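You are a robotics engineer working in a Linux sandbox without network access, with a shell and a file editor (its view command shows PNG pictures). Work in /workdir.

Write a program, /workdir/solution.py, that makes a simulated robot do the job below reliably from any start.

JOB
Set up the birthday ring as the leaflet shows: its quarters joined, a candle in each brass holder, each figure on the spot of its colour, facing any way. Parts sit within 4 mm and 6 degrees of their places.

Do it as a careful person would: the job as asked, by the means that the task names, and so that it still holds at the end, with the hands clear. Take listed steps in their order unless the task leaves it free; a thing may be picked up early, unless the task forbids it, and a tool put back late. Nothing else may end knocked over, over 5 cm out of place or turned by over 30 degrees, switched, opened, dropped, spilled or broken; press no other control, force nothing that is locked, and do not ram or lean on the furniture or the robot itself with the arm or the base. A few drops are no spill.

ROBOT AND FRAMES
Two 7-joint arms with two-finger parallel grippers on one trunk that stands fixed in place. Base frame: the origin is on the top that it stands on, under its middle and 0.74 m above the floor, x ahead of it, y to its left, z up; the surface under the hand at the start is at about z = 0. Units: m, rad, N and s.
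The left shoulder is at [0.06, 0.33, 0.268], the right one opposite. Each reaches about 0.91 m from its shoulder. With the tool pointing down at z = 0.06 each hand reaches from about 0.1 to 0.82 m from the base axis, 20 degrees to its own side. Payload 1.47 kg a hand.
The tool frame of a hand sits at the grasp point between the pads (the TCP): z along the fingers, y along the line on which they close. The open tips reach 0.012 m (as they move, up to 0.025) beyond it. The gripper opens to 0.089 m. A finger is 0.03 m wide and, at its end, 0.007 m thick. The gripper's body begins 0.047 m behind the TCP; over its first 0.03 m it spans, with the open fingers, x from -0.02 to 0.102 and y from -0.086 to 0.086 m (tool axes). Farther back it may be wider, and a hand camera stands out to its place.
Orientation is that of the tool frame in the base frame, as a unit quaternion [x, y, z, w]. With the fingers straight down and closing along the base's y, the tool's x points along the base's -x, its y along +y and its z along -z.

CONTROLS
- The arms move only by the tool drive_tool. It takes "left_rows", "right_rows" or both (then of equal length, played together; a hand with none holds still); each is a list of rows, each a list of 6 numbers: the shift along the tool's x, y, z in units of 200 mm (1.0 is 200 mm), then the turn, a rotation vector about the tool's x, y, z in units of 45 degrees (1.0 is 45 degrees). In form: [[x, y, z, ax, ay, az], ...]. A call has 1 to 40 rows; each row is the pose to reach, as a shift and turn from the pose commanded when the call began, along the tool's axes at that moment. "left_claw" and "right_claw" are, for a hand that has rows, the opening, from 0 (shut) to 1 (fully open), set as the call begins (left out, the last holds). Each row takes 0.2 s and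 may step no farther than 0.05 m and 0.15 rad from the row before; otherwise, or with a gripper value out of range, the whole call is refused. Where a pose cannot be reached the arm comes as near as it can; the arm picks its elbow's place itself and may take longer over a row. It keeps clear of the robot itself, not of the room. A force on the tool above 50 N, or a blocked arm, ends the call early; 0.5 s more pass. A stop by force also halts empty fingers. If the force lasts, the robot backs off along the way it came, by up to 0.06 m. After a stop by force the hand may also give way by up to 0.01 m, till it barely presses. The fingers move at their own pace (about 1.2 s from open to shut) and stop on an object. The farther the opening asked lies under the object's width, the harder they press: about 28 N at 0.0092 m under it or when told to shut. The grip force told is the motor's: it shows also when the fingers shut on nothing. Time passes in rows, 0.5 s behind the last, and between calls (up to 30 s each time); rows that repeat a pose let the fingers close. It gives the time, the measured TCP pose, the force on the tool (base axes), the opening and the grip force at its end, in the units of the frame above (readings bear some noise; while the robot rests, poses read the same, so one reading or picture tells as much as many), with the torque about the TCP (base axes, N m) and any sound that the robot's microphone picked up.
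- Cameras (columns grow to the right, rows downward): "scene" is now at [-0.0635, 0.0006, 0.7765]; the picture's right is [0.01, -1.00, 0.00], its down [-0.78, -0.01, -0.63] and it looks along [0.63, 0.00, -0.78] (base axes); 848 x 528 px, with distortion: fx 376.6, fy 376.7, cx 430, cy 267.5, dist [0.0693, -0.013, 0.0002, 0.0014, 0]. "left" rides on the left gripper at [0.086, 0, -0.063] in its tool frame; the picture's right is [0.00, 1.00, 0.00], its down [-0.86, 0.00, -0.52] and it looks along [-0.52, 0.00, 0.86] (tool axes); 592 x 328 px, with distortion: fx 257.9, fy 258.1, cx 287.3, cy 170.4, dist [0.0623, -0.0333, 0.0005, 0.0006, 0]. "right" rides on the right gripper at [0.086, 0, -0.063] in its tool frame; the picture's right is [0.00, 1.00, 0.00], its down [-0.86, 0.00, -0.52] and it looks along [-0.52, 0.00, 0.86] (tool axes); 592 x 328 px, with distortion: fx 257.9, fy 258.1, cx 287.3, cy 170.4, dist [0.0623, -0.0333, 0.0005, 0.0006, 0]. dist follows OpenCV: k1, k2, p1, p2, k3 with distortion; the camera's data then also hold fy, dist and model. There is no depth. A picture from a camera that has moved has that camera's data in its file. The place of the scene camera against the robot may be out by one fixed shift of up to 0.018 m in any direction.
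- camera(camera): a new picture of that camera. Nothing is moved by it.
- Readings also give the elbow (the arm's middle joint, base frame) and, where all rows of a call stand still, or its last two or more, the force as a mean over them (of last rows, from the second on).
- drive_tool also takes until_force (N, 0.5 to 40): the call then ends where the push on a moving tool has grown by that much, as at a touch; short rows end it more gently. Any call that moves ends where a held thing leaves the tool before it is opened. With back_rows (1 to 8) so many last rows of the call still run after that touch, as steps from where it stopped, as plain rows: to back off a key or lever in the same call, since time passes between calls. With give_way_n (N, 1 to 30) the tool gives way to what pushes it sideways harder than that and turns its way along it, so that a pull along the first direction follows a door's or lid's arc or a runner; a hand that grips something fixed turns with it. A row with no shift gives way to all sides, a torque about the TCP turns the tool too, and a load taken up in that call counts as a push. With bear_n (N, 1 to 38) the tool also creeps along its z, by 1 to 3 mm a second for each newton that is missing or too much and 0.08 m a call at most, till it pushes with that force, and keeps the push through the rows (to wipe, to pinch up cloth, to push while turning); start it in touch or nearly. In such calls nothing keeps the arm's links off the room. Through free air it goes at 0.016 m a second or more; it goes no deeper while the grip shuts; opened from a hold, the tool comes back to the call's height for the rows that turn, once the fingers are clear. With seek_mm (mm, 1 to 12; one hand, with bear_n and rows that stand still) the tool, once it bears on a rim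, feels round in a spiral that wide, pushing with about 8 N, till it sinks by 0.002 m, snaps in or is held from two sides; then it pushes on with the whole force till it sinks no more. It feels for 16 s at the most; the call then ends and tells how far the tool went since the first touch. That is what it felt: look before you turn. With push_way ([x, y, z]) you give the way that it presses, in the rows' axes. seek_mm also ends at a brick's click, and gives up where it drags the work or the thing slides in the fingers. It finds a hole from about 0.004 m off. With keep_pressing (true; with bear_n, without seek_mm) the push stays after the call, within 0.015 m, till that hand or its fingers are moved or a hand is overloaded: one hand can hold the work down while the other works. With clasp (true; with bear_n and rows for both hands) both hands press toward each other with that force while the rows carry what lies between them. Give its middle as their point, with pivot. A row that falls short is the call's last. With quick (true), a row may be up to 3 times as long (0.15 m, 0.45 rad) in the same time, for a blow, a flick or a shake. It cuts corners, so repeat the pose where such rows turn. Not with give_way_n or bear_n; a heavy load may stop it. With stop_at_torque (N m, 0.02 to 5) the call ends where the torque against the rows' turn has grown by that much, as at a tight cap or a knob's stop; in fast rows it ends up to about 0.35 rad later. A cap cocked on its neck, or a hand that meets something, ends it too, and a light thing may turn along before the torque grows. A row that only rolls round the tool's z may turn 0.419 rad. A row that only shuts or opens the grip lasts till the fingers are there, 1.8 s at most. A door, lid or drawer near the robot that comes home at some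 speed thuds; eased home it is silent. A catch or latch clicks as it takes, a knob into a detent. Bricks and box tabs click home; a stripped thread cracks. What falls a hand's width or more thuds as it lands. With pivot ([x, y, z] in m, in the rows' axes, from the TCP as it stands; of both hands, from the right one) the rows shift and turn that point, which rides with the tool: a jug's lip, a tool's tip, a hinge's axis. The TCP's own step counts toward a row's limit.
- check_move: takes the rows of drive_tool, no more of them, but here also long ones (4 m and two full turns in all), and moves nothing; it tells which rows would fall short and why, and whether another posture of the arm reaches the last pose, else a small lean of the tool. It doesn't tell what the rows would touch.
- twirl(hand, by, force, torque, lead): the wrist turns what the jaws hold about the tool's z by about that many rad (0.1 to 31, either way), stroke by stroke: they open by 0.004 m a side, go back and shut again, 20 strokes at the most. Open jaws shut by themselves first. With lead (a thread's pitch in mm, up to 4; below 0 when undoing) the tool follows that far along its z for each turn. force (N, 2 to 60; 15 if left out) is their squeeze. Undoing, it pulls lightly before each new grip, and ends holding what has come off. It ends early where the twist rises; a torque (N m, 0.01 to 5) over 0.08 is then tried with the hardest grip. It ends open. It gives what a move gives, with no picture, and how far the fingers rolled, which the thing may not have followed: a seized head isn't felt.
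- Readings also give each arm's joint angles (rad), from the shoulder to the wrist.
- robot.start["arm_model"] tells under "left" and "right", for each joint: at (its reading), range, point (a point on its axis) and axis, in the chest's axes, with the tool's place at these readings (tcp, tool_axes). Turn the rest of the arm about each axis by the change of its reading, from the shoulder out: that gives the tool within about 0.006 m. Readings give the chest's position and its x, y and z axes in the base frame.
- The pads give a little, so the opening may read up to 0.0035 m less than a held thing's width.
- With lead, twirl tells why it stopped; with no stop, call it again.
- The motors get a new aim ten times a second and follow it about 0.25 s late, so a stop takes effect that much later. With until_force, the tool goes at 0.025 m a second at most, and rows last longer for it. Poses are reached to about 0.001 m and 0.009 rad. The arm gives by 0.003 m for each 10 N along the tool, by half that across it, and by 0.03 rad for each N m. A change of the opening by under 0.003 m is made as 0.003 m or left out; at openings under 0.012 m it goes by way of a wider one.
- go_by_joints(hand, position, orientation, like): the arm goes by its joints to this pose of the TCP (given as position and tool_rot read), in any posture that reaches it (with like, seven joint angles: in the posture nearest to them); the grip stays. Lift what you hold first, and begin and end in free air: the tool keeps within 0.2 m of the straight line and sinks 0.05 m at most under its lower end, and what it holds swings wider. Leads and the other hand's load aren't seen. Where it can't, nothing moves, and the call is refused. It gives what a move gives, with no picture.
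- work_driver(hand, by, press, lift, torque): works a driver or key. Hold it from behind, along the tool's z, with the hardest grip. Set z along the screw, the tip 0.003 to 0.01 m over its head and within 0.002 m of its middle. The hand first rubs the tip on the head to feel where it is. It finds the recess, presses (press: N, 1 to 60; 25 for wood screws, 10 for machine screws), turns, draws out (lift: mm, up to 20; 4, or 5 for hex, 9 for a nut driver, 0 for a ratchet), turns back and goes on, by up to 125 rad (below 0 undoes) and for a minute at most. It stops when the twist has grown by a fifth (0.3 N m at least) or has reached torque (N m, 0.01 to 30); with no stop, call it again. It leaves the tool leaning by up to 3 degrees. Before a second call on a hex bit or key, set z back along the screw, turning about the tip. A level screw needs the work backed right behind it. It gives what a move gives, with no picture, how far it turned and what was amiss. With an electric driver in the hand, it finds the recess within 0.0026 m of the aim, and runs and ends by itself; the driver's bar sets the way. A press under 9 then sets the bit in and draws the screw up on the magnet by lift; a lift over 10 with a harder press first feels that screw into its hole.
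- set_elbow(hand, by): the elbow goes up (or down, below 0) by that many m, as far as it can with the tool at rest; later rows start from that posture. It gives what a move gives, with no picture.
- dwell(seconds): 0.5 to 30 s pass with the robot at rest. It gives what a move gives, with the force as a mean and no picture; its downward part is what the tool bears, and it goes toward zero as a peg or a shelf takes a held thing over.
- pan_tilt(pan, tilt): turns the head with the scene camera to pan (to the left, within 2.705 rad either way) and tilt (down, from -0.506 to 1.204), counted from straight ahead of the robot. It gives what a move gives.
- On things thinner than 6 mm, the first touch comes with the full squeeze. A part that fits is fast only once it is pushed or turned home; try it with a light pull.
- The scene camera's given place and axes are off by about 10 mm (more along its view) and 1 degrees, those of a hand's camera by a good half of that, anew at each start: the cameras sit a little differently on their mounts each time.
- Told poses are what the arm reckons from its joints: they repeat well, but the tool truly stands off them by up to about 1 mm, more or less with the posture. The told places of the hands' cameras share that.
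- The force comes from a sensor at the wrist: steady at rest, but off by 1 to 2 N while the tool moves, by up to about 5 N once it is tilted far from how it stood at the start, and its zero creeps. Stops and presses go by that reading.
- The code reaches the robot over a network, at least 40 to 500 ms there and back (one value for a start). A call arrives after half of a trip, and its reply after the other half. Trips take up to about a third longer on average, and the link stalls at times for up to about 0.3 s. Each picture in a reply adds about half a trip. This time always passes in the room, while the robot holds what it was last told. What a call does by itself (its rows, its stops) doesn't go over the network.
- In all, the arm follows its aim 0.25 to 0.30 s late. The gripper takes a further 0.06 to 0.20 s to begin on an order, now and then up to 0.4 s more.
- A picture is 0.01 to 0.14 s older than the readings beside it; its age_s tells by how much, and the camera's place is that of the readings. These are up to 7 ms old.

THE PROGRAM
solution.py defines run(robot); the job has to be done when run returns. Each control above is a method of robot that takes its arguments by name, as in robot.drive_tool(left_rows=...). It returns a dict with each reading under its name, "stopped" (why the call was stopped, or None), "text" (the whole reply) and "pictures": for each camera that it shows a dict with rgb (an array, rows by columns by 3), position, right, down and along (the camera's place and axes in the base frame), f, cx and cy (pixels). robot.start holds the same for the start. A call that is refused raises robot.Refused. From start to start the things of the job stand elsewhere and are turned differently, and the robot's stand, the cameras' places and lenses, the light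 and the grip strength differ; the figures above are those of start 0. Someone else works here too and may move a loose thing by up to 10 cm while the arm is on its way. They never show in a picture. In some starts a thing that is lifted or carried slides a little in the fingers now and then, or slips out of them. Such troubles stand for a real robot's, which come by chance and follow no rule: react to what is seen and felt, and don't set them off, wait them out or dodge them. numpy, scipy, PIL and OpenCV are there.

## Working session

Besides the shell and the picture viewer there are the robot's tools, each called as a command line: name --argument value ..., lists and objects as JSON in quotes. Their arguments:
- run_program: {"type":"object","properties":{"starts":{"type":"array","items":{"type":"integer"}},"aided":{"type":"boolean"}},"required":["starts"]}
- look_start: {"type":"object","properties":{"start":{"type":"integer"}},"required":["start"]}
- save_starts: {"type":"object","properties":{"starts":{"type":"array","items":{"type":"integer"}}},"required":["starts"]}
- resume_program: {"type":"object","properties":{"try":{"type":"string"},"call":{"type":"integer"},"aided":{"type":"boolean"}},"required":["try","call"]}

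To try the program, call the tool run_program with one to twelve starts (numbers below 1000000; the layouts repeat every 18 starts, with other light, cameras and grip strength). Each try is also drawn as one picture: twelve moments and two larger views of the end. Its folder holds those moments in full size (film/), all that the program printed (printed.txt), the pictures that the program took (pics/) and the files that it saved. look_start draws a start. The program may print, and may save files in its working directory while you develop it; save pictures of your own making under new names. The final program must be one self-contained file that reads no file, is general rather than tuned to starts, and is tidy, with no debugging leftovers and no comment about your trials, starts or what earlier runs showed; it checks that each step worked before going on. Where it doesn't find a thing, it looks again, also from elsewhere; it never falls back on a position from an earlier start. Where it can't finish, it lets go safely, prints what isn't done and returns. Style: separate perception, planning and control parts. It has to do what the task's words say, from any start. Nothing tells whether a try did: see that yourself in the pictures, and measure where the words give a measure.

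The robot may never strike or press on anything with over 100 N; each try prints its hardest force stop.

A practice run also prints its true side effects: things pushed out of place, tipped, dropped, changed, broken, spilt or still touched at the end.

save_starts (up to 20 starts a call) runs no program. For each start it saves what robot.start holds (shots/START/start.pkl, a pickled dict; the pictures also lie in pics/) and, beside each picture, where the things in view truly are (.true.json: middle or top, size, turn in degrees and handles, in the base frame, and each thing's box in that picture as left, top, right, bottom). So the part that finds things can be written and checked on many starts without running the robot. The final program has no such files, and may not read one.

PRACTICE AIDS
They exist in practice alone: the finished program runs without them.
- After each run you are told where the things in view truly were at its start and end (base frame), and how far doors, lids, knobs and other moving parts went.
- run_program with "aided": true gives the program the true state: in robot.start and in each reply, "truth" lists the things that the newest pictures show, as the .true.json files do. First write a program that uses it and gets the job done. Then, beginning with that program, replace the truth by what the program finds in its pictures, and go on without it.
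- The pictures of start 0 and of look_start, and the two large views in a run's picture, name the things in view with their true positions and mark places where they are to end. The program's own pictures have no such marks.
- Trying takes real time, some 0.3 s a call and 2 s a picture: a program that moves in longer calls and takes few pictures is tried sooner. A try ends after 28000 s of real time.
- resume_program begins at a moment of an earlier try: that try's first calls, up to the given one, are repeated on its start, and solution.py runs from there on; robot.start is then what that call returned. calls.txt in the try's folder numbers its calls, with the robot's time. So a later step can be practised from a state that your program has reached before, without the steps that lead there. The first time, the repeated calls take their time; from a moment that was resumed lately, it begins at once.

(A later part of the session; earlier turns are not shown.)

```bash
cd /workdir; ls; wc -l src/*.py; cat src/a_head.py src/b_geom.py
```

```text
boot.py
build.py
cal0.pkl
cal0.py
cal1.pkl
cal1.py
cals.pkl
core.py
dev.py
dv.py
meas.py
mont.py
pics
rec.py
run_survey.py
runs
shots
solution.py
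src
start0
t_all.sh
t_cal.py
t_find.py
train.py
util.py
v
   21 src/a_head.py
  455 src/b_geom.py
   39 src/c_colours.py
  246 src/d_view.py
  133 src/e_search.py
   85 src/f_scene.py
   54 src/g_arm.py
 1033 total
"""Sets up the wooden birthday ring in the order of its leaflet.

The file has five parts: geometry (models of the parts and of the robot),
perception (colours, pose fitting, search), planning (grasps, free space, the
ring's site), control (guarded moves, pick, insert) and the job itself.
Lengths are in metres and angles in radians, but outlines are given in mm.
"""
import itertools
from dataclasses import dataclass, field
from functools import lru_cache

import cv2
import numpy as np
from scipy import ndimage
from scipy.spatial import ConvexHull
from scipy.spatial.transform import Rotation

MM = 1e-3
DEG = np.pi / 180
UP = np.array([0.0, 0.0, 1.0])


# =============================================================================
# Geometry: poses
# =============================================================================

def rotation(vector):
    """Rotation matrix of a rotation vector."""
    return cv2.Rodrigues(np.asarray(vector, float))[0]


def rotation_vector(matrix):
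    return Rotation.from_matrix(matrix).as_rotvec()


def rot_x(angle):
    return rotation([angle, 0, 0])


def rot_y(angle):
    return rotation([0, angle, 0])


def rot_z(angle):
    return rotation([0, 0, angle])


def pose(position=(0, 0, 0), axes=None):
    """A 4 x 4 pose from a position and a rotation matrix."""
    result = np.eye(4)
    result[:3, 3] = position
    if axes is not None:
        result[:3, :3] = axes
    return result


def inverse(T):
    return pose(-T[:3, :3].T @ T[:3, 3], T[:3, :3].T)


def apply(T, points):
    return np.asarray(points) @ T[:3, :3].T + T[:3, 3]


def shifted(T, shift):
    return pose(T[:3, 3] + shift, T[:3, :3])


def turned(T, vector, about):
    """The pose turned by a rotation vector about a point."""
    turn = rotation(vector)
    return pose(about + turn @ (T[:3, 3] - about), turn @ T[:3, :3])


def unit(vector):
    vector = np.asarray(vector, float)
    return vector / (np.linalg.norm(vector, axis=-1, keepdims=True) + 1e-12)


def wrap(angle):
    return (angle + np.pi) % (2 * np.pi) - np.pi


def swing(start, end):
    """The shortest rotation vector that takes one direction to another."""
    axis = np.cross(start, end)
    if np.linalg.norm(axis) < 1e-9 and np.dot(start, end) < 0:
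        return np.pi * unit(np.cross(start, [0.6, 0.8, 0.1]))
    return unit(axis) * np.arctan2(np.linalg.norm(axis), np.dot(start, end))


def tilt_of(T):
    """The angle between a part's axis and the vertical."""
    return np.arccos(np.clip(T[2, 2], -1, 1))


def yaw_of(T):
    return np.arctan2(T[1, 0], T[0, 0])


def polar(radius, angle):
    return np.array([radius * np.cos(angle), radius * np.sin(angle), 0.0])


def tool_axes(azimuth, lean=(0, 0, 0)):
    """Fingers down and the camera towards the azimuth, then leant by a level rotation vector."""
    return rotation(lean) @ rot_z(azimuth) @ np.diag([1.0, -1.0, -1.0])


def azimuth_and_lean(T):
    """The inverse of tool_axes."""
    lean = swing(-UP, T[:3, 2])
    return yaw_of(rotation(-lean) @ T[:3, :3]), lean


# =============================================================================
# Geometry: shapes as unions of convex solids
# =============================================================================

MATERIALS = ("red", "green", "blue", "yellow", "orange", "pink", "purple", "white", "brass",
             "wax", "brown", "wood", "board", "table", "floor", "black", "hole")
MATERIAL = {name: index for index, name in enumerate(MATERIALS)}


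class Shape:
    """Convex solids, each given as (material, corners in mm), with samples of edges and faces."""

    def __init__(self, solids, spacing=1.5 * MM, sidedness=1):
        self.sidedness = sidedness
        hulls = [ConvexHull(np.array(corners, float) * MM) for _, corners in solids]
        planes = [np.unique(hull.equations.round(7), axis=0) for hull in hulls]
        self.materials = np.array([MATERIAL[material] for material, _ in solids])
        self.planes = np.concatenate(planes)
        self.first_plane = np.cumsum([0] + [len(block) for block in planes[:-1]])
        self.solid_corners = [hull.points[hull.vertices] for hull in hulls]
        self.corners = np.concatenate(self.solid_corners)
        self.middle = (self.corners.min(0) + self.corners.max(0)) / 2
        self.radius = np.linalg.norm(self.corners - self.middle, axis=1).max()
        self._sample_edges(hulls, spacing)
        self._sample_faces(hulls, 2 * spacing)

    def _sample_edges(self, hulls, spacing):
        rows = []
        for index, hull in enumerate(hulls):
            normals = hull.equations[:, :3]
            for face, side in itertools.product(range(len(normals)), range(3)):
                other = hull.neighbors[face, side]
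                if other < face or normals[face] @ normals[other] > 0.9999:
                    continue
                a, b = hull.points[np.delete(hull.simplices[face], side)]
                count = max(1, round(np.linalg.norm(b - a) / spacing))
                for share in (np.arange(count) + 0.5) / count:
                    rows.append([*(a + share * (b - a)), *unit(b - a),
                                 *normals[face], *normals[other], index])
        rows = np.array(rows)
        points, first, second = rows[:, :3], rows[:, 6:9], rows[:, 9:12]
        material = self.materials[rows[:, 12].astype(int)]
        seam = np.zeros(len(rows), bool)
        for probe in (points + 2e-5 * (first - second), points + 2e-5 * (second - first)):
            seam |= ((self.solid_distances(probe) < 0)
                     & (self.materials == material[:, None])).any(1)
        self.edge_points, self.edge_tangents = points[~seam], rows[~seam, 3:6]
        self.edge_normals = first[~seam], second[~seam]
        self.edge_materials = material[~seam]

    def _sample_faces(self, hulls, spacing):
        corners = np.concatenate([hull.points[hull.simplices] for hull in hulls])
        normals = np.concatenate([hull.equations[:, :3] for hull in hulls])
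        materials = np.repeat(self.materials, [len(hull.simplices) for hull in hulls])
        sides = corners[:, 1:] - corners[:, :1]
        areas = np.cumsum(np.linalg.norm(np.cross(sides[:, 0], sides[:, 1]), axis=1) / 2)
        steps = np.arange(0.5, areas[-1] / spacing ** 2)
        face = np.searchsorted(areas, steps * spacing ** 2)
        shares = np.outer(steps, [0.754877666, 0.569840291]) % 1
        shares = np.where(shares.sum(1, keepdims=True) > 1, 1 - shares, shares)
        points = corners[face, 0] + np.einsum("nk,nkd->nd", shares, sides[face])
        bare = self.solid_distances(points + 2e-5 * normals[face]).min(1) > 0
        self.face_points, self.face_normals = points[bare], normals[face][bare]
        self.face_materials = materials[face][bare]

    def solid_distances(self, points):
        """For each point and solid a lower bound of their distance, negative inside."""
        heights = points @ self.planes[:, :3].T + self.planes[:, 3]
        return np.maximum.reduceat(heights, self.first_plane, axis=1)

    def cast(self, origin, directions):
        """For rays in the shape's frame: where each enters (inf if it misses) and the material."""
        slope = (directions @ self.planes[:, :3].T).astype(np.float32)
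        height = (self.planes[:, :3] @ origin + self.planes[:, 3]).astype(np.float32)
        slope[slope == 0] = 1e-12
        reach = -height / slope
        enter = np.maximum.reduceat(np.where(slope < 0, reach, 0), self.first_plane, axis=1)
        leave = np.minimum.reduceat(np.where(slope > 0, reach, np.inf), self.first_plane, axis=1)
        enter[enter >= leave] = np.inf
        depth = enter.min(1)
        return depth, np.where(np.isfinite(depth), self.materials[enter.argmin(1)], -1)


def circle(radius, middle=(0, 0), count=24):
    angles = np.arange(count) * 2 * np.pi / count
    return np.c_[np.cos(angles), np.sin(angles)] * radius + middle


def prism(outline, low, high):
    return [(x, y, z) for x, y in outline for z in (low, high)]


def box(xs, ys, zs):
    return list(itertools.product(xs, ys, zs))


def cutout(outline):
    """A piece of a figure: an outline in x and z, as thick as the figures are."""
    return [(x, y, z) for x, z in outline for y in (-6, 6)]


def taper(low, low_half_width, high, high_half_width):
    return cutout([(-low_half_width, low), (low_half_width, low),
                   (-high_half_width, high), (high_half_width, high)])


# =============================================================================
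# Geometry: the parts of the birthday ring
# =============================================================================

RING_INNER, RING_MIDDLE, RING_OUTER = 85.6 * MM, 110 * MM, 134.4 * MM
RING_HEIGHT = 20 * MM
PEG_LENGTH = 14 * MM
HOLDER_HEIGHT = 29 * MM
CANDLE_SEAT = 15 * MM
FIGURE_THICKNESS = 12 * MM

# Each quarter's place in the ring, and the spots beside its tenon and beside its socket.
QUARTERS = {"blue": (0, "green", "white"), "red": (90 * DEG, "yellow", "pink"),
            "green": (-90 * DEG, "orange", "blue"), "yellow": (180 * DEG, "purple", "red")}
# The colour of each figure's spot, in the order of the leaflet.
FIGURES = {"star": "yellow", "boat": "blue", "tree": "green", "lighthouse": "white",
           "house": "purple", "four": "red", "heart": "pink", "fish": "orange"}

FURNITURE = ("table", "counter", "leaflet", "peg board", "quarter board")
BOARD_HOLES = np.array(box((-111, -37, 37, 111), (-93, -31, 31, 93), (6,))) * MM


def quarter_solids(colour):
    """A quarter about the ring's centre, with x through its middle and the tenon at -45 degrees."""
    def arc(radius, degrees):
        return polar(radius / MM, degrees * DEG)[:2]

    def at_end(degrees, outline):
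        return [rot_z(degrees * DEG)[:2, :2] @ point for point in outline]

    inner, outer = RING_INNER / MM, RING_OUTER / MM
    bounds = np.linspace(-41, 37, 17)
    slices = [[arc(RING_INNER, degrees), arc(RING_OUTER, degrees)] for degrees in bounds]
    outlines = [first + second for first, second in zip(slices, slices[1:])]
    socket_floor = at_end(45, [(inner - 0.9, -12.3), (outer - 0.5, -12.3)])
    outlines += [
        slices[0] + at_end(-45, [(inner, 0.6), (outer, 0.6)]),
        at_end(-45, [(103.6, 0.6), (116.4, 0.6), (119.3, -10.7), (100.7, -10.7)]),
        slices[-1] + socket_floor,
        socket_floor[:1] + at_end(45, [(inner, -0.6), (102.4, -0.6), (99.3, -12.3)]),
        socket_floor[1:] + at_end(45, [(outer, -0.6), (117.6, -0.6), (120.7, -12.3)])]
    solids = [(colour, prism(outline, 0, 20)) for outline in outlines]
    for degrees, spot in zip((-30, 30), QUARTERS[colour][1:]):
        solids.append((spot, prism(circle(17, arc(RING_MIDDLE, degrees), 40), 19, 20.05)))
    for degrees in (-30, 0, 30):
        solids.append(("hole", prism(circle(9, arc(RING_MIDDLE, degrees)), 19, 20.1)))
    return solids


def figure_solids(name):
    """A figure over the foot of its peg, with x along its width."""
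    def star_point(angle):
        corners = [(0, 0), (8.6, -36 * DEG), (20.6, 0), (8.6, 36 * DEG)]
        return cutout([polar(radius, angle + off)[:2] + (0, 45.5) for radius, off in corners])

    def heart_half(side):
        return cutout([*circle(10.5, (8.3 * side, 50)), (0, 25.2)])

    def stem(colour, height):
        return colour, box((-4, 4), (-5.9, 5.9), (17, height))

    bodies = {
        "star": [stem("blue", 38)] + [("yellow", star_point((90 + 72 * k) * DEG)) for k in range(5)],
        "boat": [("blue", taper(17, 12, 29, 20)), ("brown", taper(29, 2, 71, 2)),
                 ("red", cutout([(-2, 32), (-17, 32), (-2, 63)])),
                 ("white", cutout([(2, 32), (19, 32), (2, 69)]))],
        "tree": [stem("brown", 27), ("green", taper(27, 18.6, 46, 7)),
                 ("green", taper(46, 13.4, 71, 0))],
        "lighthouse": [("white", taper(17, 12, 32, 9.6)), ("red", taper(32, 9.6, 44, 8.3)),
                       ("white", taper(44, 8.3, 58, 6.8)), ("yellow", taper(58, 5, 66, 5)),
                       ("black", taper(66, 8, 75, 0))],
        "house": [("purple", taper(17, 14, 43, 14)), ("white", taper(43, 18.4, 61, 0))],
        "four": [("red", box((-9.8, -0.8), (-6, 6), (17, 71))), ("red", taper(31, 18, 39, 18)),
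                 ("red", cutout([(-0.8, 71), (-0.8, 56.5), (10, 39), (18, 39)]))],
        "heart": [stem("green", 31), ("pink", heart_half(-1)), ("pink", heart_half(1))],
        "fish": [stem("blue", 31), ("orange", cutout(circle((14.7, 12), (-5.3, 41)))),
                 ("orange", cutout([(7, 41), (20, 29.5), (20, 52.5)]))]}
    return [("wood", prism(circle(7.3), 0, 14)), ("wood", prism(circle(11), 14, 17))] + bodies[name]


def round_solids(name):
    """A holder or a candle over its foot."""
    if name == "holder":
        return [("brass", prism(circle(7.3), 0, 14)), ("brass", prism(circle(10.5), 14, 29))]
    return [("wax", prism(circle(6), 0, 80) + prism(circle(4.6), 80, 85.5)
             + prism(circle(1.5), 80, 90))]


def furniture_solids(name):
    """The boards about their middles, the leaflet over its foot, the rest about the table's far left corner."""
    return {
        "table": [("table", box((-900, 0), (-860, 0), (-0.3, 0)))],
        "counter": [("white", box((-900, -171), (25, 500), (-100, 145))),
                    ("white", box((-900, -152), (7, 500), (145, 170))),
                    ("black", box((-900, -152), (75, 500), (170, 600)))],
        "leaflet": [("white", [(x, y, z) for x, z in ((0, 0), (-150, 270), (-150, 0)) for y in (-215, 215)])],
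        "quarter board": [("board", box((-149, 149), (-114, 114), (0, 9)))],
        "peg board": [("board", box((-139, 139), (-118, 118), (0, 20)))]
        + [("hole", prism(circle(8, hole / MM, 12), 19, 20.1)) for hole in BOARD_HOLES[:, :2]]}[name]


@lru_cache(maxsize=None)
def shape_of(kind):
    if kind in FURNITURE:
        return Shape(furniture_solids(kind), 4 * MM if "board" in kind else 10 * MM)
    if kind in QUARTERS:
        return Shape(quarter_solids(kind), 2 * MM)
    return Shape(figure_solids(kind)) if kind in FIGURES else Shape(round_solids(kind), sidedness=0)


@dataclass(eq=False)
class Part:
    """A part of the set: its kind, its pose (None while it is lost) and whether it is in place."""
    kind: str
    T: np.ndarray = None
    placed: bool = False

    @property
    def shape(self):
        return shape_of(self.kind)

    @property
    def middle(self):
        return apply(self.T, self.shape.middle)

    @property
    def upright(self):
        return tilt_of(self.T) < 20 * DEG


# =============================================================================
# Geometry: the robot
# =============================================================================

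MAX_GAP = 0.0888
PAD_HALF_WIDTH = 15.5 * MM


def fingertip_reach(gap):
    """How far the fingertips lie beyond the TCP; the linkage swings them out as they close."""
    return 0.012 + 0.055 * (np.sqrt(1 - ((gap / 2 - 0.009) / 0.055) ** 2) - 0.764)


@lru_cache(maxsize=None)
def hand_shape(gap_mm, fingers_only=False):
    """The gripper, its camera and the flange in the tool frame, at an opening in whole mm."""
    tip, half = fingertip_reach(gap_mm * MM) / MM, gap_mm / 2
    solids = []
    for side in (-1, 1):
        def slab(half_width, outline):
            return [(x, side * y, z) for x in (-half_width, half_width) for y, z in outline]

        pad = [(half, tip - 39), (half + 7, tip - 39), (half, tip - 2), (half + 7, tip - 2)]
        solids += [slab(15.5, pad) + slab(13.5, [(half, tip), (half + 7, tip)]),
                   slab(8.5, [(half + y, tip - z) for y in (7, 13.5) for z in (8, 42)]),
                   slab(15, [(half + 1, tip - 39), (half + 16, tip - 39), (half + 18, tip - 46),
                             (min(half + 20, 45), -50), (min(half + 2, 30), -50)])]
        if not fingers_only:
            elbow = min(half + 51, half * 0.75 + 55)
            solids.append(slab(10, [(half + 16, tip - 42), (half + 33, tip - 58), (half + 10, -50),
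                                    (elbow, -37 - 0.013 * half ** 2), (elbow, -48 - 0.011 * half ** 2),
                                    (50, -62 - 0.55 * half)]))
    if not fingers_only:
        def section(back, front, half_width, z):
            return [(x, y * side, z) for side in (-1, 1) for x, y in (
                (back, half_width - 14), (back + 10, half_width),
                (front - 10, half_width), (front, half_width - 14))]

        solids += [section(-22, 30, 47, -46) + section(-25, 33, 54, -56)
                   + section(-33, 36, 52, -105) + section(-39, 39, 45, -152),
                   box((-61, -25), (-18, 18), (-121, -81)),
                   [(x, y, z) for x, z in ((71, -78), (90, -99), (112, -86), (100, -64), (86, -66))
                    for y in (-16, 16)],
                   [(x, y, z) for x, z in ((35, -127), (35, -112), (80, -82), (86, -94))
                    for y in (-7, 7)],
                   prism(circle(41, count=12), -200, -150), box((-12, 12), (-55, 55), (-177, -152))]
    return Shape([("black", corners) for corners in solids], 5 * MM)


class Kinematics:
    """One arm's joints, from the model that the robot tells."""

    def __init__(self, model, chest):
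        self.zero = np.array(model["at"])
        self.limits = np.array(model["range"])
        self.points = np.array(model["point"]) + chest
        self.axes = unit(model["axis"])
        self.tool = pose(np.array(model["tcp"]) + chest,
                         Rotation.from_matrix(np.array(model["tool_axes"]).T).as_matrix())
        self.shoulder, self.sense = self.points[0], np.sign(self.axes[0, 2])

    def forward(self, joints):
        """The tool's pose, and a point on each joint's axis and that axis."""
        turn, shift = np.eye(3), np.zeros(3)
        points, axes = np.empty((7, 3)), np.empty((7, 3))
        for index, change in enumerate(joints - self.zero):
            points[index], axes[index] = turn @ self.points[index] + shift, turn @ self.axes[index]
            turn = turn @ rotation(self.axes[index] * change)
            shift = points[index] - turn @ self.points[index]
        return pose(shift, turn) @ self.tool, points, axes

    def heading(self, position):
        return np.arctan2(*(position - self.shoulder)[1::-1])

    def solve(self, T, joints, rounds=30):
        """Joints near the given ones that reach the pose with the elbow upright, or None."""
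        joints = np.array(joints, float)
        for _ in range(rounds):
            reached, points, axes = self.forward(joints)
            turn = cv2.Rodrigues(T[:3, :3] @ reached[:3, :3].T)[0].ravel()
            error = np.r_[T[:3, 3] - reached[:3, 3], 0.3 * turn]
            if np.abs(error).max() < 3e-4:
                return joints
            jacobian = np.c_[np.cross(axes, reached[:3, 3] - points), 0.3 * axes].T
            jacobian[:, 2] *= 0.3
            step = jacobian.T @ np.linalg.solve(jacobian @ jacobian.T + 2e-4 * np.eye(6), error)
            step[2] *= 0.3
            joints += step * min(1, 0.5 / np.abs(step).max())
        return None

    def posture(self, T):
        """The plain, elbow-up joints for a pose, or None where they come near a limit."""
        heading = self.heading(T[:3, 3])
        azimuth, lean = azimuth_and_lean(T)
        roll = wrap(azimuth - heading)
        joints = np.array([self.sense * heading, 0.3, 0, 1.9, 0, 0.95, -self.sense * roll])
        steps = 1 + int(np.linalg.norm(lean) / (20 * DEG))
        for share in np.arange(1, steps + 1) / steps:
            axes = tool_axes(azimuth, share * lean)
            # The wrist's place is kept while the tool is leant, so that no step is out of reach.
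            position = T[:3, 3] + 0.25 * (axes[:, 2] - T[:3, 2])
            joints = self.solve(pose(position, axes), joints)
            if joints is None:
                return None
        room = np.minimum(joints - self.limits[:, 0], self.limits[:, 1] - joints)
        return joints if room.min() > 0.25 and joints[3] > 0.72 else None


    def line(self, start, end, joints=None, step=0.04, turn=0.13):
        """Poses along a straight line; the tool rolls the way that keeps its joint in range."""
        (first, first_lean), (last, last_lean) = azimuth_and_lean(start), azimuth_and_lean(end)
        first = wrap(first - self.heading(start[:3, 3]))
        last = wrap(last - self.heading(end[:3, 3]))
        if joints is not None:
            first = wrap(first + self.sense * joints[6]) - self.sense * joints[6]
        shift = end[:3, 3] - start[:3, 3]
        angle = (abs(last - first + self.heading(end[:3, 3]) - self.heading(start[:3, 3]))
                 + np.linalg.norm(last_lean - first_lean))
        count = 1 + int(max(np.linalg.norm(shift) / step, angle / turn))
        poses = []
        for share in np.arange(1, count + 1) / count:
            position = start[:3, 3] + share * shift
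            azimuth = self.heading(position) + first + share * (last - first)
            poses.append(pose(position, tool_axes(azimuth, first_lean + share * (last_lean - first_lean))))
        return poses
```

```bash
cd /workdir; cut -c1-220 src/c_colours.py | head -80; cat src/d_view.py
```

```text
# =============================================================================
# Perception: colours and views
# =============================================================================

# The materials' colours as clusters of colour_features, in thousandths: the
# mean, and the lower triangle of the covariance's Cholesky root.
COLOURS = (
    ("red", (667, -232, 4511), (128, -20, 108, -47, -13, 215)),
    ("red", (841, -173, 4489), (83, -15, 62, -71, 115, 159)),
    ("green", (-483, -602, 4270), (136, 20, 52, -53, 87, 171)),
    ("green", (-583, -493, 4735), (52, 38, 60, 32, 51, 100)),
    ("blue", (-328, 297, 4235), (144, -72, 54, 85, 50, 194)),
    ("blue", (-385, 380, 4781), (66, -11, 35, -5, -23, 109)),
    ("yellow", (164, -972, 4935), (27, -39, 116, -50, 38, 120)),
    ("yellow", (215, -1113, 4497), (32, -47, 155, -64, -12, 191)),
    ("orange", (445, -629, 4914), (59, -38, 69, -40, 14, 103)),
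    ("orange", (562, -787, 4544), (44, -59, 74, -69, 3, 144)),
    ("pink", (448, 150, 5162), (45, 3, 30, -76, 39, 106)),
    ("pink", (461, 64, 4824), (75, 44, 61, -2, 22, 167)),
    ("purple", (337, 544, 4861), (38, 51, 61, -7, 13, 84)),
    ("purple", (326, 383, 4450), (63, 70, 84, -42, -12, 157)),
    ("white", (-5, -109, 4932), (48, -19, 34, 77, -8, 158)),
    ("white", (-24, -64, 5394), (27, -16, 32, -47, 73, 119)),
    ("brass", (138, -704, 4928), (76, -94, 84, -217, 45, 165)),
    ("brass", (77, -831, 4287), (94, -51, 184, 11, 113, 194)),
    ("brass", (281, -1071, 4476), (37, -33, 72, 11, 35, 166)),
    ("wax", (256, -1021, 4674), (32, -8, 54, -61, -13, 118)),
    ("wax", (225, -854, 4756), (37, -43, 89, -83, -20, 153)),
    ("brown", (252, -324, 4514), (68, -45, 71, -167, 207, 169)),
    ("wood", (162, -339, 4723), (36, -13, 44, -30, 21, 215)),
    ("board", (72, -263, 5232), (29, -17, 30, -45, 45, 117)),
    ("board", (41, -332, 4605), (38, -16, 35, 4, 34, 148)),
    ("table", (-206, -186, 4960), (22, 4, 22, 19, 27, 103)),
    ("table", (-197, -180, 4621), (25, 4, 23, -10, -12, 135)),
    ("floor", (74, -177, 4901), (36, -27, 32, -72, -3, 143)),
    ("black", (-14, -83, 3940), (37, -10, 48, -15, 54, 180)),
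    ("black", (-12, -208, 4564), (126, -60, 114, -134, 154, 336)),
)
TABLE_RGB = np.array([118.0, 148.0, 120.0])
LEVELS = 64


def colour_features(rgb):
    """Two log colour ratios and the log brightness."""
    logs = np.log(np.asarray(rgb, np.float32) + 12)
    return np.stack([logs[..., 0] - logs[..., 1], logs[..., 2] - logs[..., 1], logs.mean(-1)], -1)


@lru_cache(maxsize=None)
def colour_table():
    """For every colour code, how well it fits each material (0 to 1)."""
    levels = (np.arange(LEVELS) + 0.5) * 320 / LEVELS
    features = colour_features(np.stack(np.meshgrid(levels, levels, levels, indexing="ij"), -1))
    features = features.reshape(-1, 3)
    density = np.zeros((len(features), len(MATERIALS)), np.float32)
    for material, mean, spread in COLOURS:
        root = np.zeros((3, 3))
        root[np.tril_indices(3)] = np.array(spread) / 1000
        distance = (((features - np.array(mean) / 1000) @ np.linalg.inv(root).T) ** 2).sum(1)
        density[:, MATERIAL[material]] += (1 + distance / 10) ** -6.5 / np.prod(np.diag(root))
    ranked = np.sort(density, axis=1)
    rival = np.where(density == ranked[:, -1:], ranked[:, -2:-1], ranked[:, -1:])
    return density / (density + 0.3 * rival + 0.05)


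def colour_codes(rgb):
    level = np.clip(rgb * (LEVELS / 320), 0, LEVELS - 1).astype(np.int32)
    return (level[..., 0] * LEVELS + level[..., 1]) * LEVELS + level[..., 2]


def table_gain(rgb):
    """Channel gains that give the green table top its standard colour; None if little is seen."""
    small = cv2.blur(rgb, (5, 5))[::4, ::4].reshape(-1, 3)
    features, standard = colour_features(small), colour_features(TABLE_RGB)
    green = -(features[:, 0] + features[:, 1]) / 2
    table = ((green > 0.09) & (green < 0.32) & (np.abs(features[:, 0] - features[:, 1]) < 0.28)
             & (features[:, 2] > standard[2] - 0.6))
    return TABLE_RGB / np.median(small[table], axis=0) if table.mean() > 0.02 else None


class Camera:
    """A hand camera's corrections: its place on the mount, its arm's offset and its colours."""

    def __init__(self):
        self.correction = np.eye(4)
        self.offset = np.zeros(3)
        self.gain = np.ones(3)


class View:
    """An undistorted, colour-balanced picture with the poses of its camera and of the hand."""

    def __init__(self, picture, camera, tool, gap):
        self.camera, self.told_tool, self.gap = camera, tool, gap
        axes = np.array([picture["right"], picture["down"], picture["along"]]).T
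        self.told = pose(picture["position"], Rotation.from_matrix(axes).as_matrix())
        self.focal = np.float32([picture["f"], picture.get("fy", picture["f"])])
        self.centre = np.float32([picture["cx"], picture["cy"]])
        matrix = np.diag([*self.focal, 1])
        matrix[:2, 2] = self.centre
        rgb = np.asarray(picture["rgb"], np.float32)
        self.size = np.int16(rgb.shape[1::-1])
        maps = cv2.initUndistortRectifyMap(matrix, np.array(picture.get("dist", np.zeros(5))),
                                           None, matrix, self.size.tolist(), cv2.CV_32FC1)
        rgb = cv2.remap(rgb, *maps, cv2.INTER_CUBIC)
        gain = table_gain(np.maximum(rgb, 0))
        if gain is not None:
            camera.gain = gain
        self.rgb = cv2.GaussianBlur(np.maximum(rgb * camera.gain, 0).astype(np.float32), (0, 0), 0.6)
        self.codes = colour_codes(self.rgb)
        self.valid = ((maps[0] > 2) & (maps[0] < self.size[0] - 3)
                      & (maps[1] > 2) & (maps[1] < self.size[1] - 3))
        self.valid[[0, -1]] = self.valid[:, [0, -1]] = False

    @property
    def T(self):
        return shifted(self.told @ self.camera.correction, self.camera.offset)

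    @property
    def tool(self):
        return shifted(self.told_tool, self.camera.offset)

    @property
    def fingers(self):
        return hand_shape(round(self.gap / MM), True), self.tool

    def project(self, points):
        """Pixels and depths of points in the base frame."""
        T = self.T.astype(points.dtype)
        local = (points - T[:3, 3]) @ T[:3, :3]
        depth = np.maximum(local[..., 2], 1e-3)
        return local[..., :2] / depth[..., None] * self.focal + self.centre, depth

    def pixels(self, points):
        """Row and column of each point; what lies outside goes to the border, which isn't valid."""
        uv = np.clip(self.project(points)[0] + 0.5, 0, self.size - 1).astype(np.int32)
        return uv[..., 1], uv[..., 0]

    def shows(self, point):
        return self.valid[self.pixels(point)] and not self.hidden(point[None], ())[0]

    def cover(self, shape, T, grow=0):
        """The mask of the pixels that a shape covers."""
        mask = np.zeros(self.valid.shape, np.uint8)
        for corners in shape.solid_corners:
            uv, depth = self.project(apply(T, corners))
            if depth.min() > 0.01:
                cv2.fillConvexPoly(mask, cv2.convexHull(uv.round().astype(np.int32)), 1)
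        return cv2.dilate(mask, np.ones((2 * grow + 1,) * 2, np.uint8)) > 0

    def explained(self, shape, T):
        """The pixels on and beside a shape that show one of its colours."""
        fits = colour_table()[:, np.unique(shape.materials)].max(1)[self.codes] > 0.2
        return self.cover(shape, T, 2) & (cv2.dilate(fits.astype(np.uint8), np.ones((3, 3), np.uint8)) > 0)

    def hidden(self, points, occluders):
        """Which points lie behind the fingers or behind one of the other (shape, pose) pairs."""
        origin = self.T[:3, 3]
        rays = points - origin
        hidden = np.zeros(len(points), bool)
        for shape, T in [self.fingers, *occluders]:
            towards = apply(T, shape.middle) - origin
            near = np.linalg.norm(np.cross(unit(rays), towards), axis=1) < shape.radius
            if near.any():
                depth, _ = shape.cast(apply(inverse(T), origin), rays[near] @ T[:3, :3])
                hidden[near] |= depth < 0.995
        return hidden


# =============================================================================
# Perception: fitting a shape's outline to the edges in the pictures
# =============================================================================

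@dataclass
class Outline:
    """Points on a shape's visible outline, in its own frame, with the material just inside."""
    points: np.ndarray
    tangents: np.ndarray
    materials: np.ndarray


def visible_outline(view, shape, T, occluders, most=260):
    origin = apply(inverse(T), view.T[:3, 3])
    rays = shape.edge_points - origin
    first, second = shape.edge_normals
    rim = ((first * rays).sum(1) * (second * rays).sum(1) < 0) & (
        shape.edge_materials != MATERIAL["hole"]) & view.valid[view.pixels(apply(T, shape.edge_points))]
    rim = np.flatnonzero(rim)
    rim = rim[::1 + len(rim) // (2 * most)]
    rays, tangents, materials = rays[rim], shape.edge_tangents[rim], shape.edge_materials[rim]
    outward = np.cross(rays, tangents)
    sense = np.sign((outward * (first + second)[rim]).sum(1, keepdims=True))
    step = unit(outward) * sense * np.linalg.norm(rays, axis=1, keepdims=True) / view.focal[0]
    keep = np.ones(len(rim), bool)
    for offset in (-1.8, -0.3, 0.3, 1.8):
        keep &= (shape.cast(origin, rays + offset * step)[1] == materials) == (offset < 0)
    for offset in (-2, 2):
        keep &= ~view.hidden(apply(T, origin + rays + offset * step), occluders)
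    return Outline(shape.edge_points[rim][keep], (tangents * sense)[keep], materials[keep])


def match_outline(view, outline, T, reach):
    """Finds the picture's edge across each outline point, within reach pixels.

    Returns the points, the pixels that each moves per metre of shift, the
    pixels by which it should move, and how surely its edge was found.
    """
    points = apply(T, outline.points)
    uv, depth = view.project(points)
    plane = unit(np.cross(points - view.T[:3, 3], outline.tangents @ T[:3, :3].T))
    across = plane @ view.T[:3, :2]
    gradient = plane * (view.focal[0] / depth / np.linalg.norm(across, axis=1))[:, None]
    offsets = np.arange(-reach - 2, reach + 2.1, 0.5)
    grid = (uv[:, None] + unit(across)[:, None] * offsets[:, None]).astype(np.float32)
    rgb = cv2.remap(view.rgb, grid[..., 0], grid[..., 1], cv2.INTER_LINEAR,
                    borderMode=cv2.BORDER_REPLICATE)
    own = colour_table()[colour_codes(rgb), outline.materials[:, None]]
    before, after = rgb[:, 2:-6], rgb[:, 6:-2]
    contrast = np.linalg.norm((colour_features(after) - colour_features(before)) * (1, 1, 0.45), axis=2)
    inside, outside = np.maximum(own[:, :-8], own[:, 1:-7]), np.minimum(own[:, 8:], own[:, 7:-1])
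    evidence = np.sqrt(contrast) * np.sqrt(inside) * (1.15 - outside)
    best = (evidence * (1 - 0.35 * (offsets[4:-4] / reach) ** 2)).argmax(1)
    rows = np.arange(len(best))
    window = rgb[rows[:, None], best[:, None] + np.arange(9)]
    change = window[:, 7:].mean(1) - window[:, :2].mean(1)
    slope = np.maximum(np.einsum("nkc,nc->nk", np.diff(window, axis=1), change), 0) ** 2
    fine = (slope * (np.arange(8) - 3.5)).sum(1) / (slope.sum(1) + 1e-9) * 0.5
    return points, gradient, offsets[4:-4][best] + fine, np.clip(evidence[rows, best] / 0.4 - 0.3, 0, 1)


def edge_equations(view, outline, T, reach, about):
    """Weighted rows (shift, turn about a point) and targets that move an outline onto its edges."""
    points, gradient, miss, sureness = match_outline(view, outline, T, reach)
    weight = np.sqrt(sureness / (1 + (miss / (0.3 * reach)) ** 2) / (1 + len(points) / 60)) / 0.35
    return np.c_[gradient, np.cross(points - about, gradient)] * weight[:, None], miss * weight


def fit_pose(views, shape, T, sigma, frame=None, occluders=(), reaches=(6, 4, 2.5, 1.5)):
    """The pose that fits the outline best.

    sigma tells how far T may be off: three shifts and three turns in the given
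    frame (by default the base's axes at the shape's middle).
    """
    frame = pose(apply(T, shape.middle)) if frame is None else frame
    axes, about = np.kron(np.eye(2), frame[:3, :3]), frame[:3, 3]
    prior, moved = np.diag(1 / np.array(sigma) ** 2), np.zeros(6)
    for reach in reaches:
        outlines = [visible_outline(view, shape, T, occluders) for view in views]
        seen = [pair for pair in zip(views, outlines) if len(pair[1].points) > 5]
        for _ in range(2 if seen else 0):
            rows, targets = map(np.concatenate, zip(*[
                edge_equations(view, outline, T, reach, about) for view, outline in seen]))
            rows = rows @ axes
            step = np.linalg.solve(rows.T @ rows + prior, rows.T @ targets - prior @ moved)
            moved += step
            shift, turn = np.split(axes @ step, 2)
            T, about = shifted(turned(T, turn, about), shift), about + shift
    return T


def agreement(views, shape, T, occluders=()):
    """How well the pictures bear out a pose, from 0 to 1: by its colours and by its edges."""
    colour, area, edge, length = 0, 0, 0, 0
    pick = slice(None, None, 1 + len(shape.face_points) // 500)
    local, materials = shape.face_points[pick], shape.face_materials[pick]
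    points = apply(T, local)
    for view in views:
        origin = apply(inverse(T), view.T[:3, 3])
        facing = (unit(origin - local) * shape.face_normals[pick]).sum(1)
        rows, columns = view.pixels(points)
        seen = np.flatnonzero((facing > 0.1) & view.valid[rows, columns] & (materials != MATERIAL["hole"]))
        if len(seen) < 8:
            continue
        seen = seen[(shape.cast(origin, local[seen] - origin)[0] > 0.998)
                    & ~view.hidden(points[seen], occluders)]
        colour += facing[seen] @ colour_table()[view.codes[rows[seen], columns[seen]], materials[seen]]
        area += facing[seen].sum()
        outline = visible_outline(view, shape, T, occluders)
        if len(outline.points):
            _, _, miss, sureness = match_outline(view, outline, T, 3)
            edge += (sureness / (1 + (miss / 1.5) ** 4)).sum()
            length += len(miss)
    return np.sqrt(colour / (area + 1.0) * edge / (length + 3.0))
```

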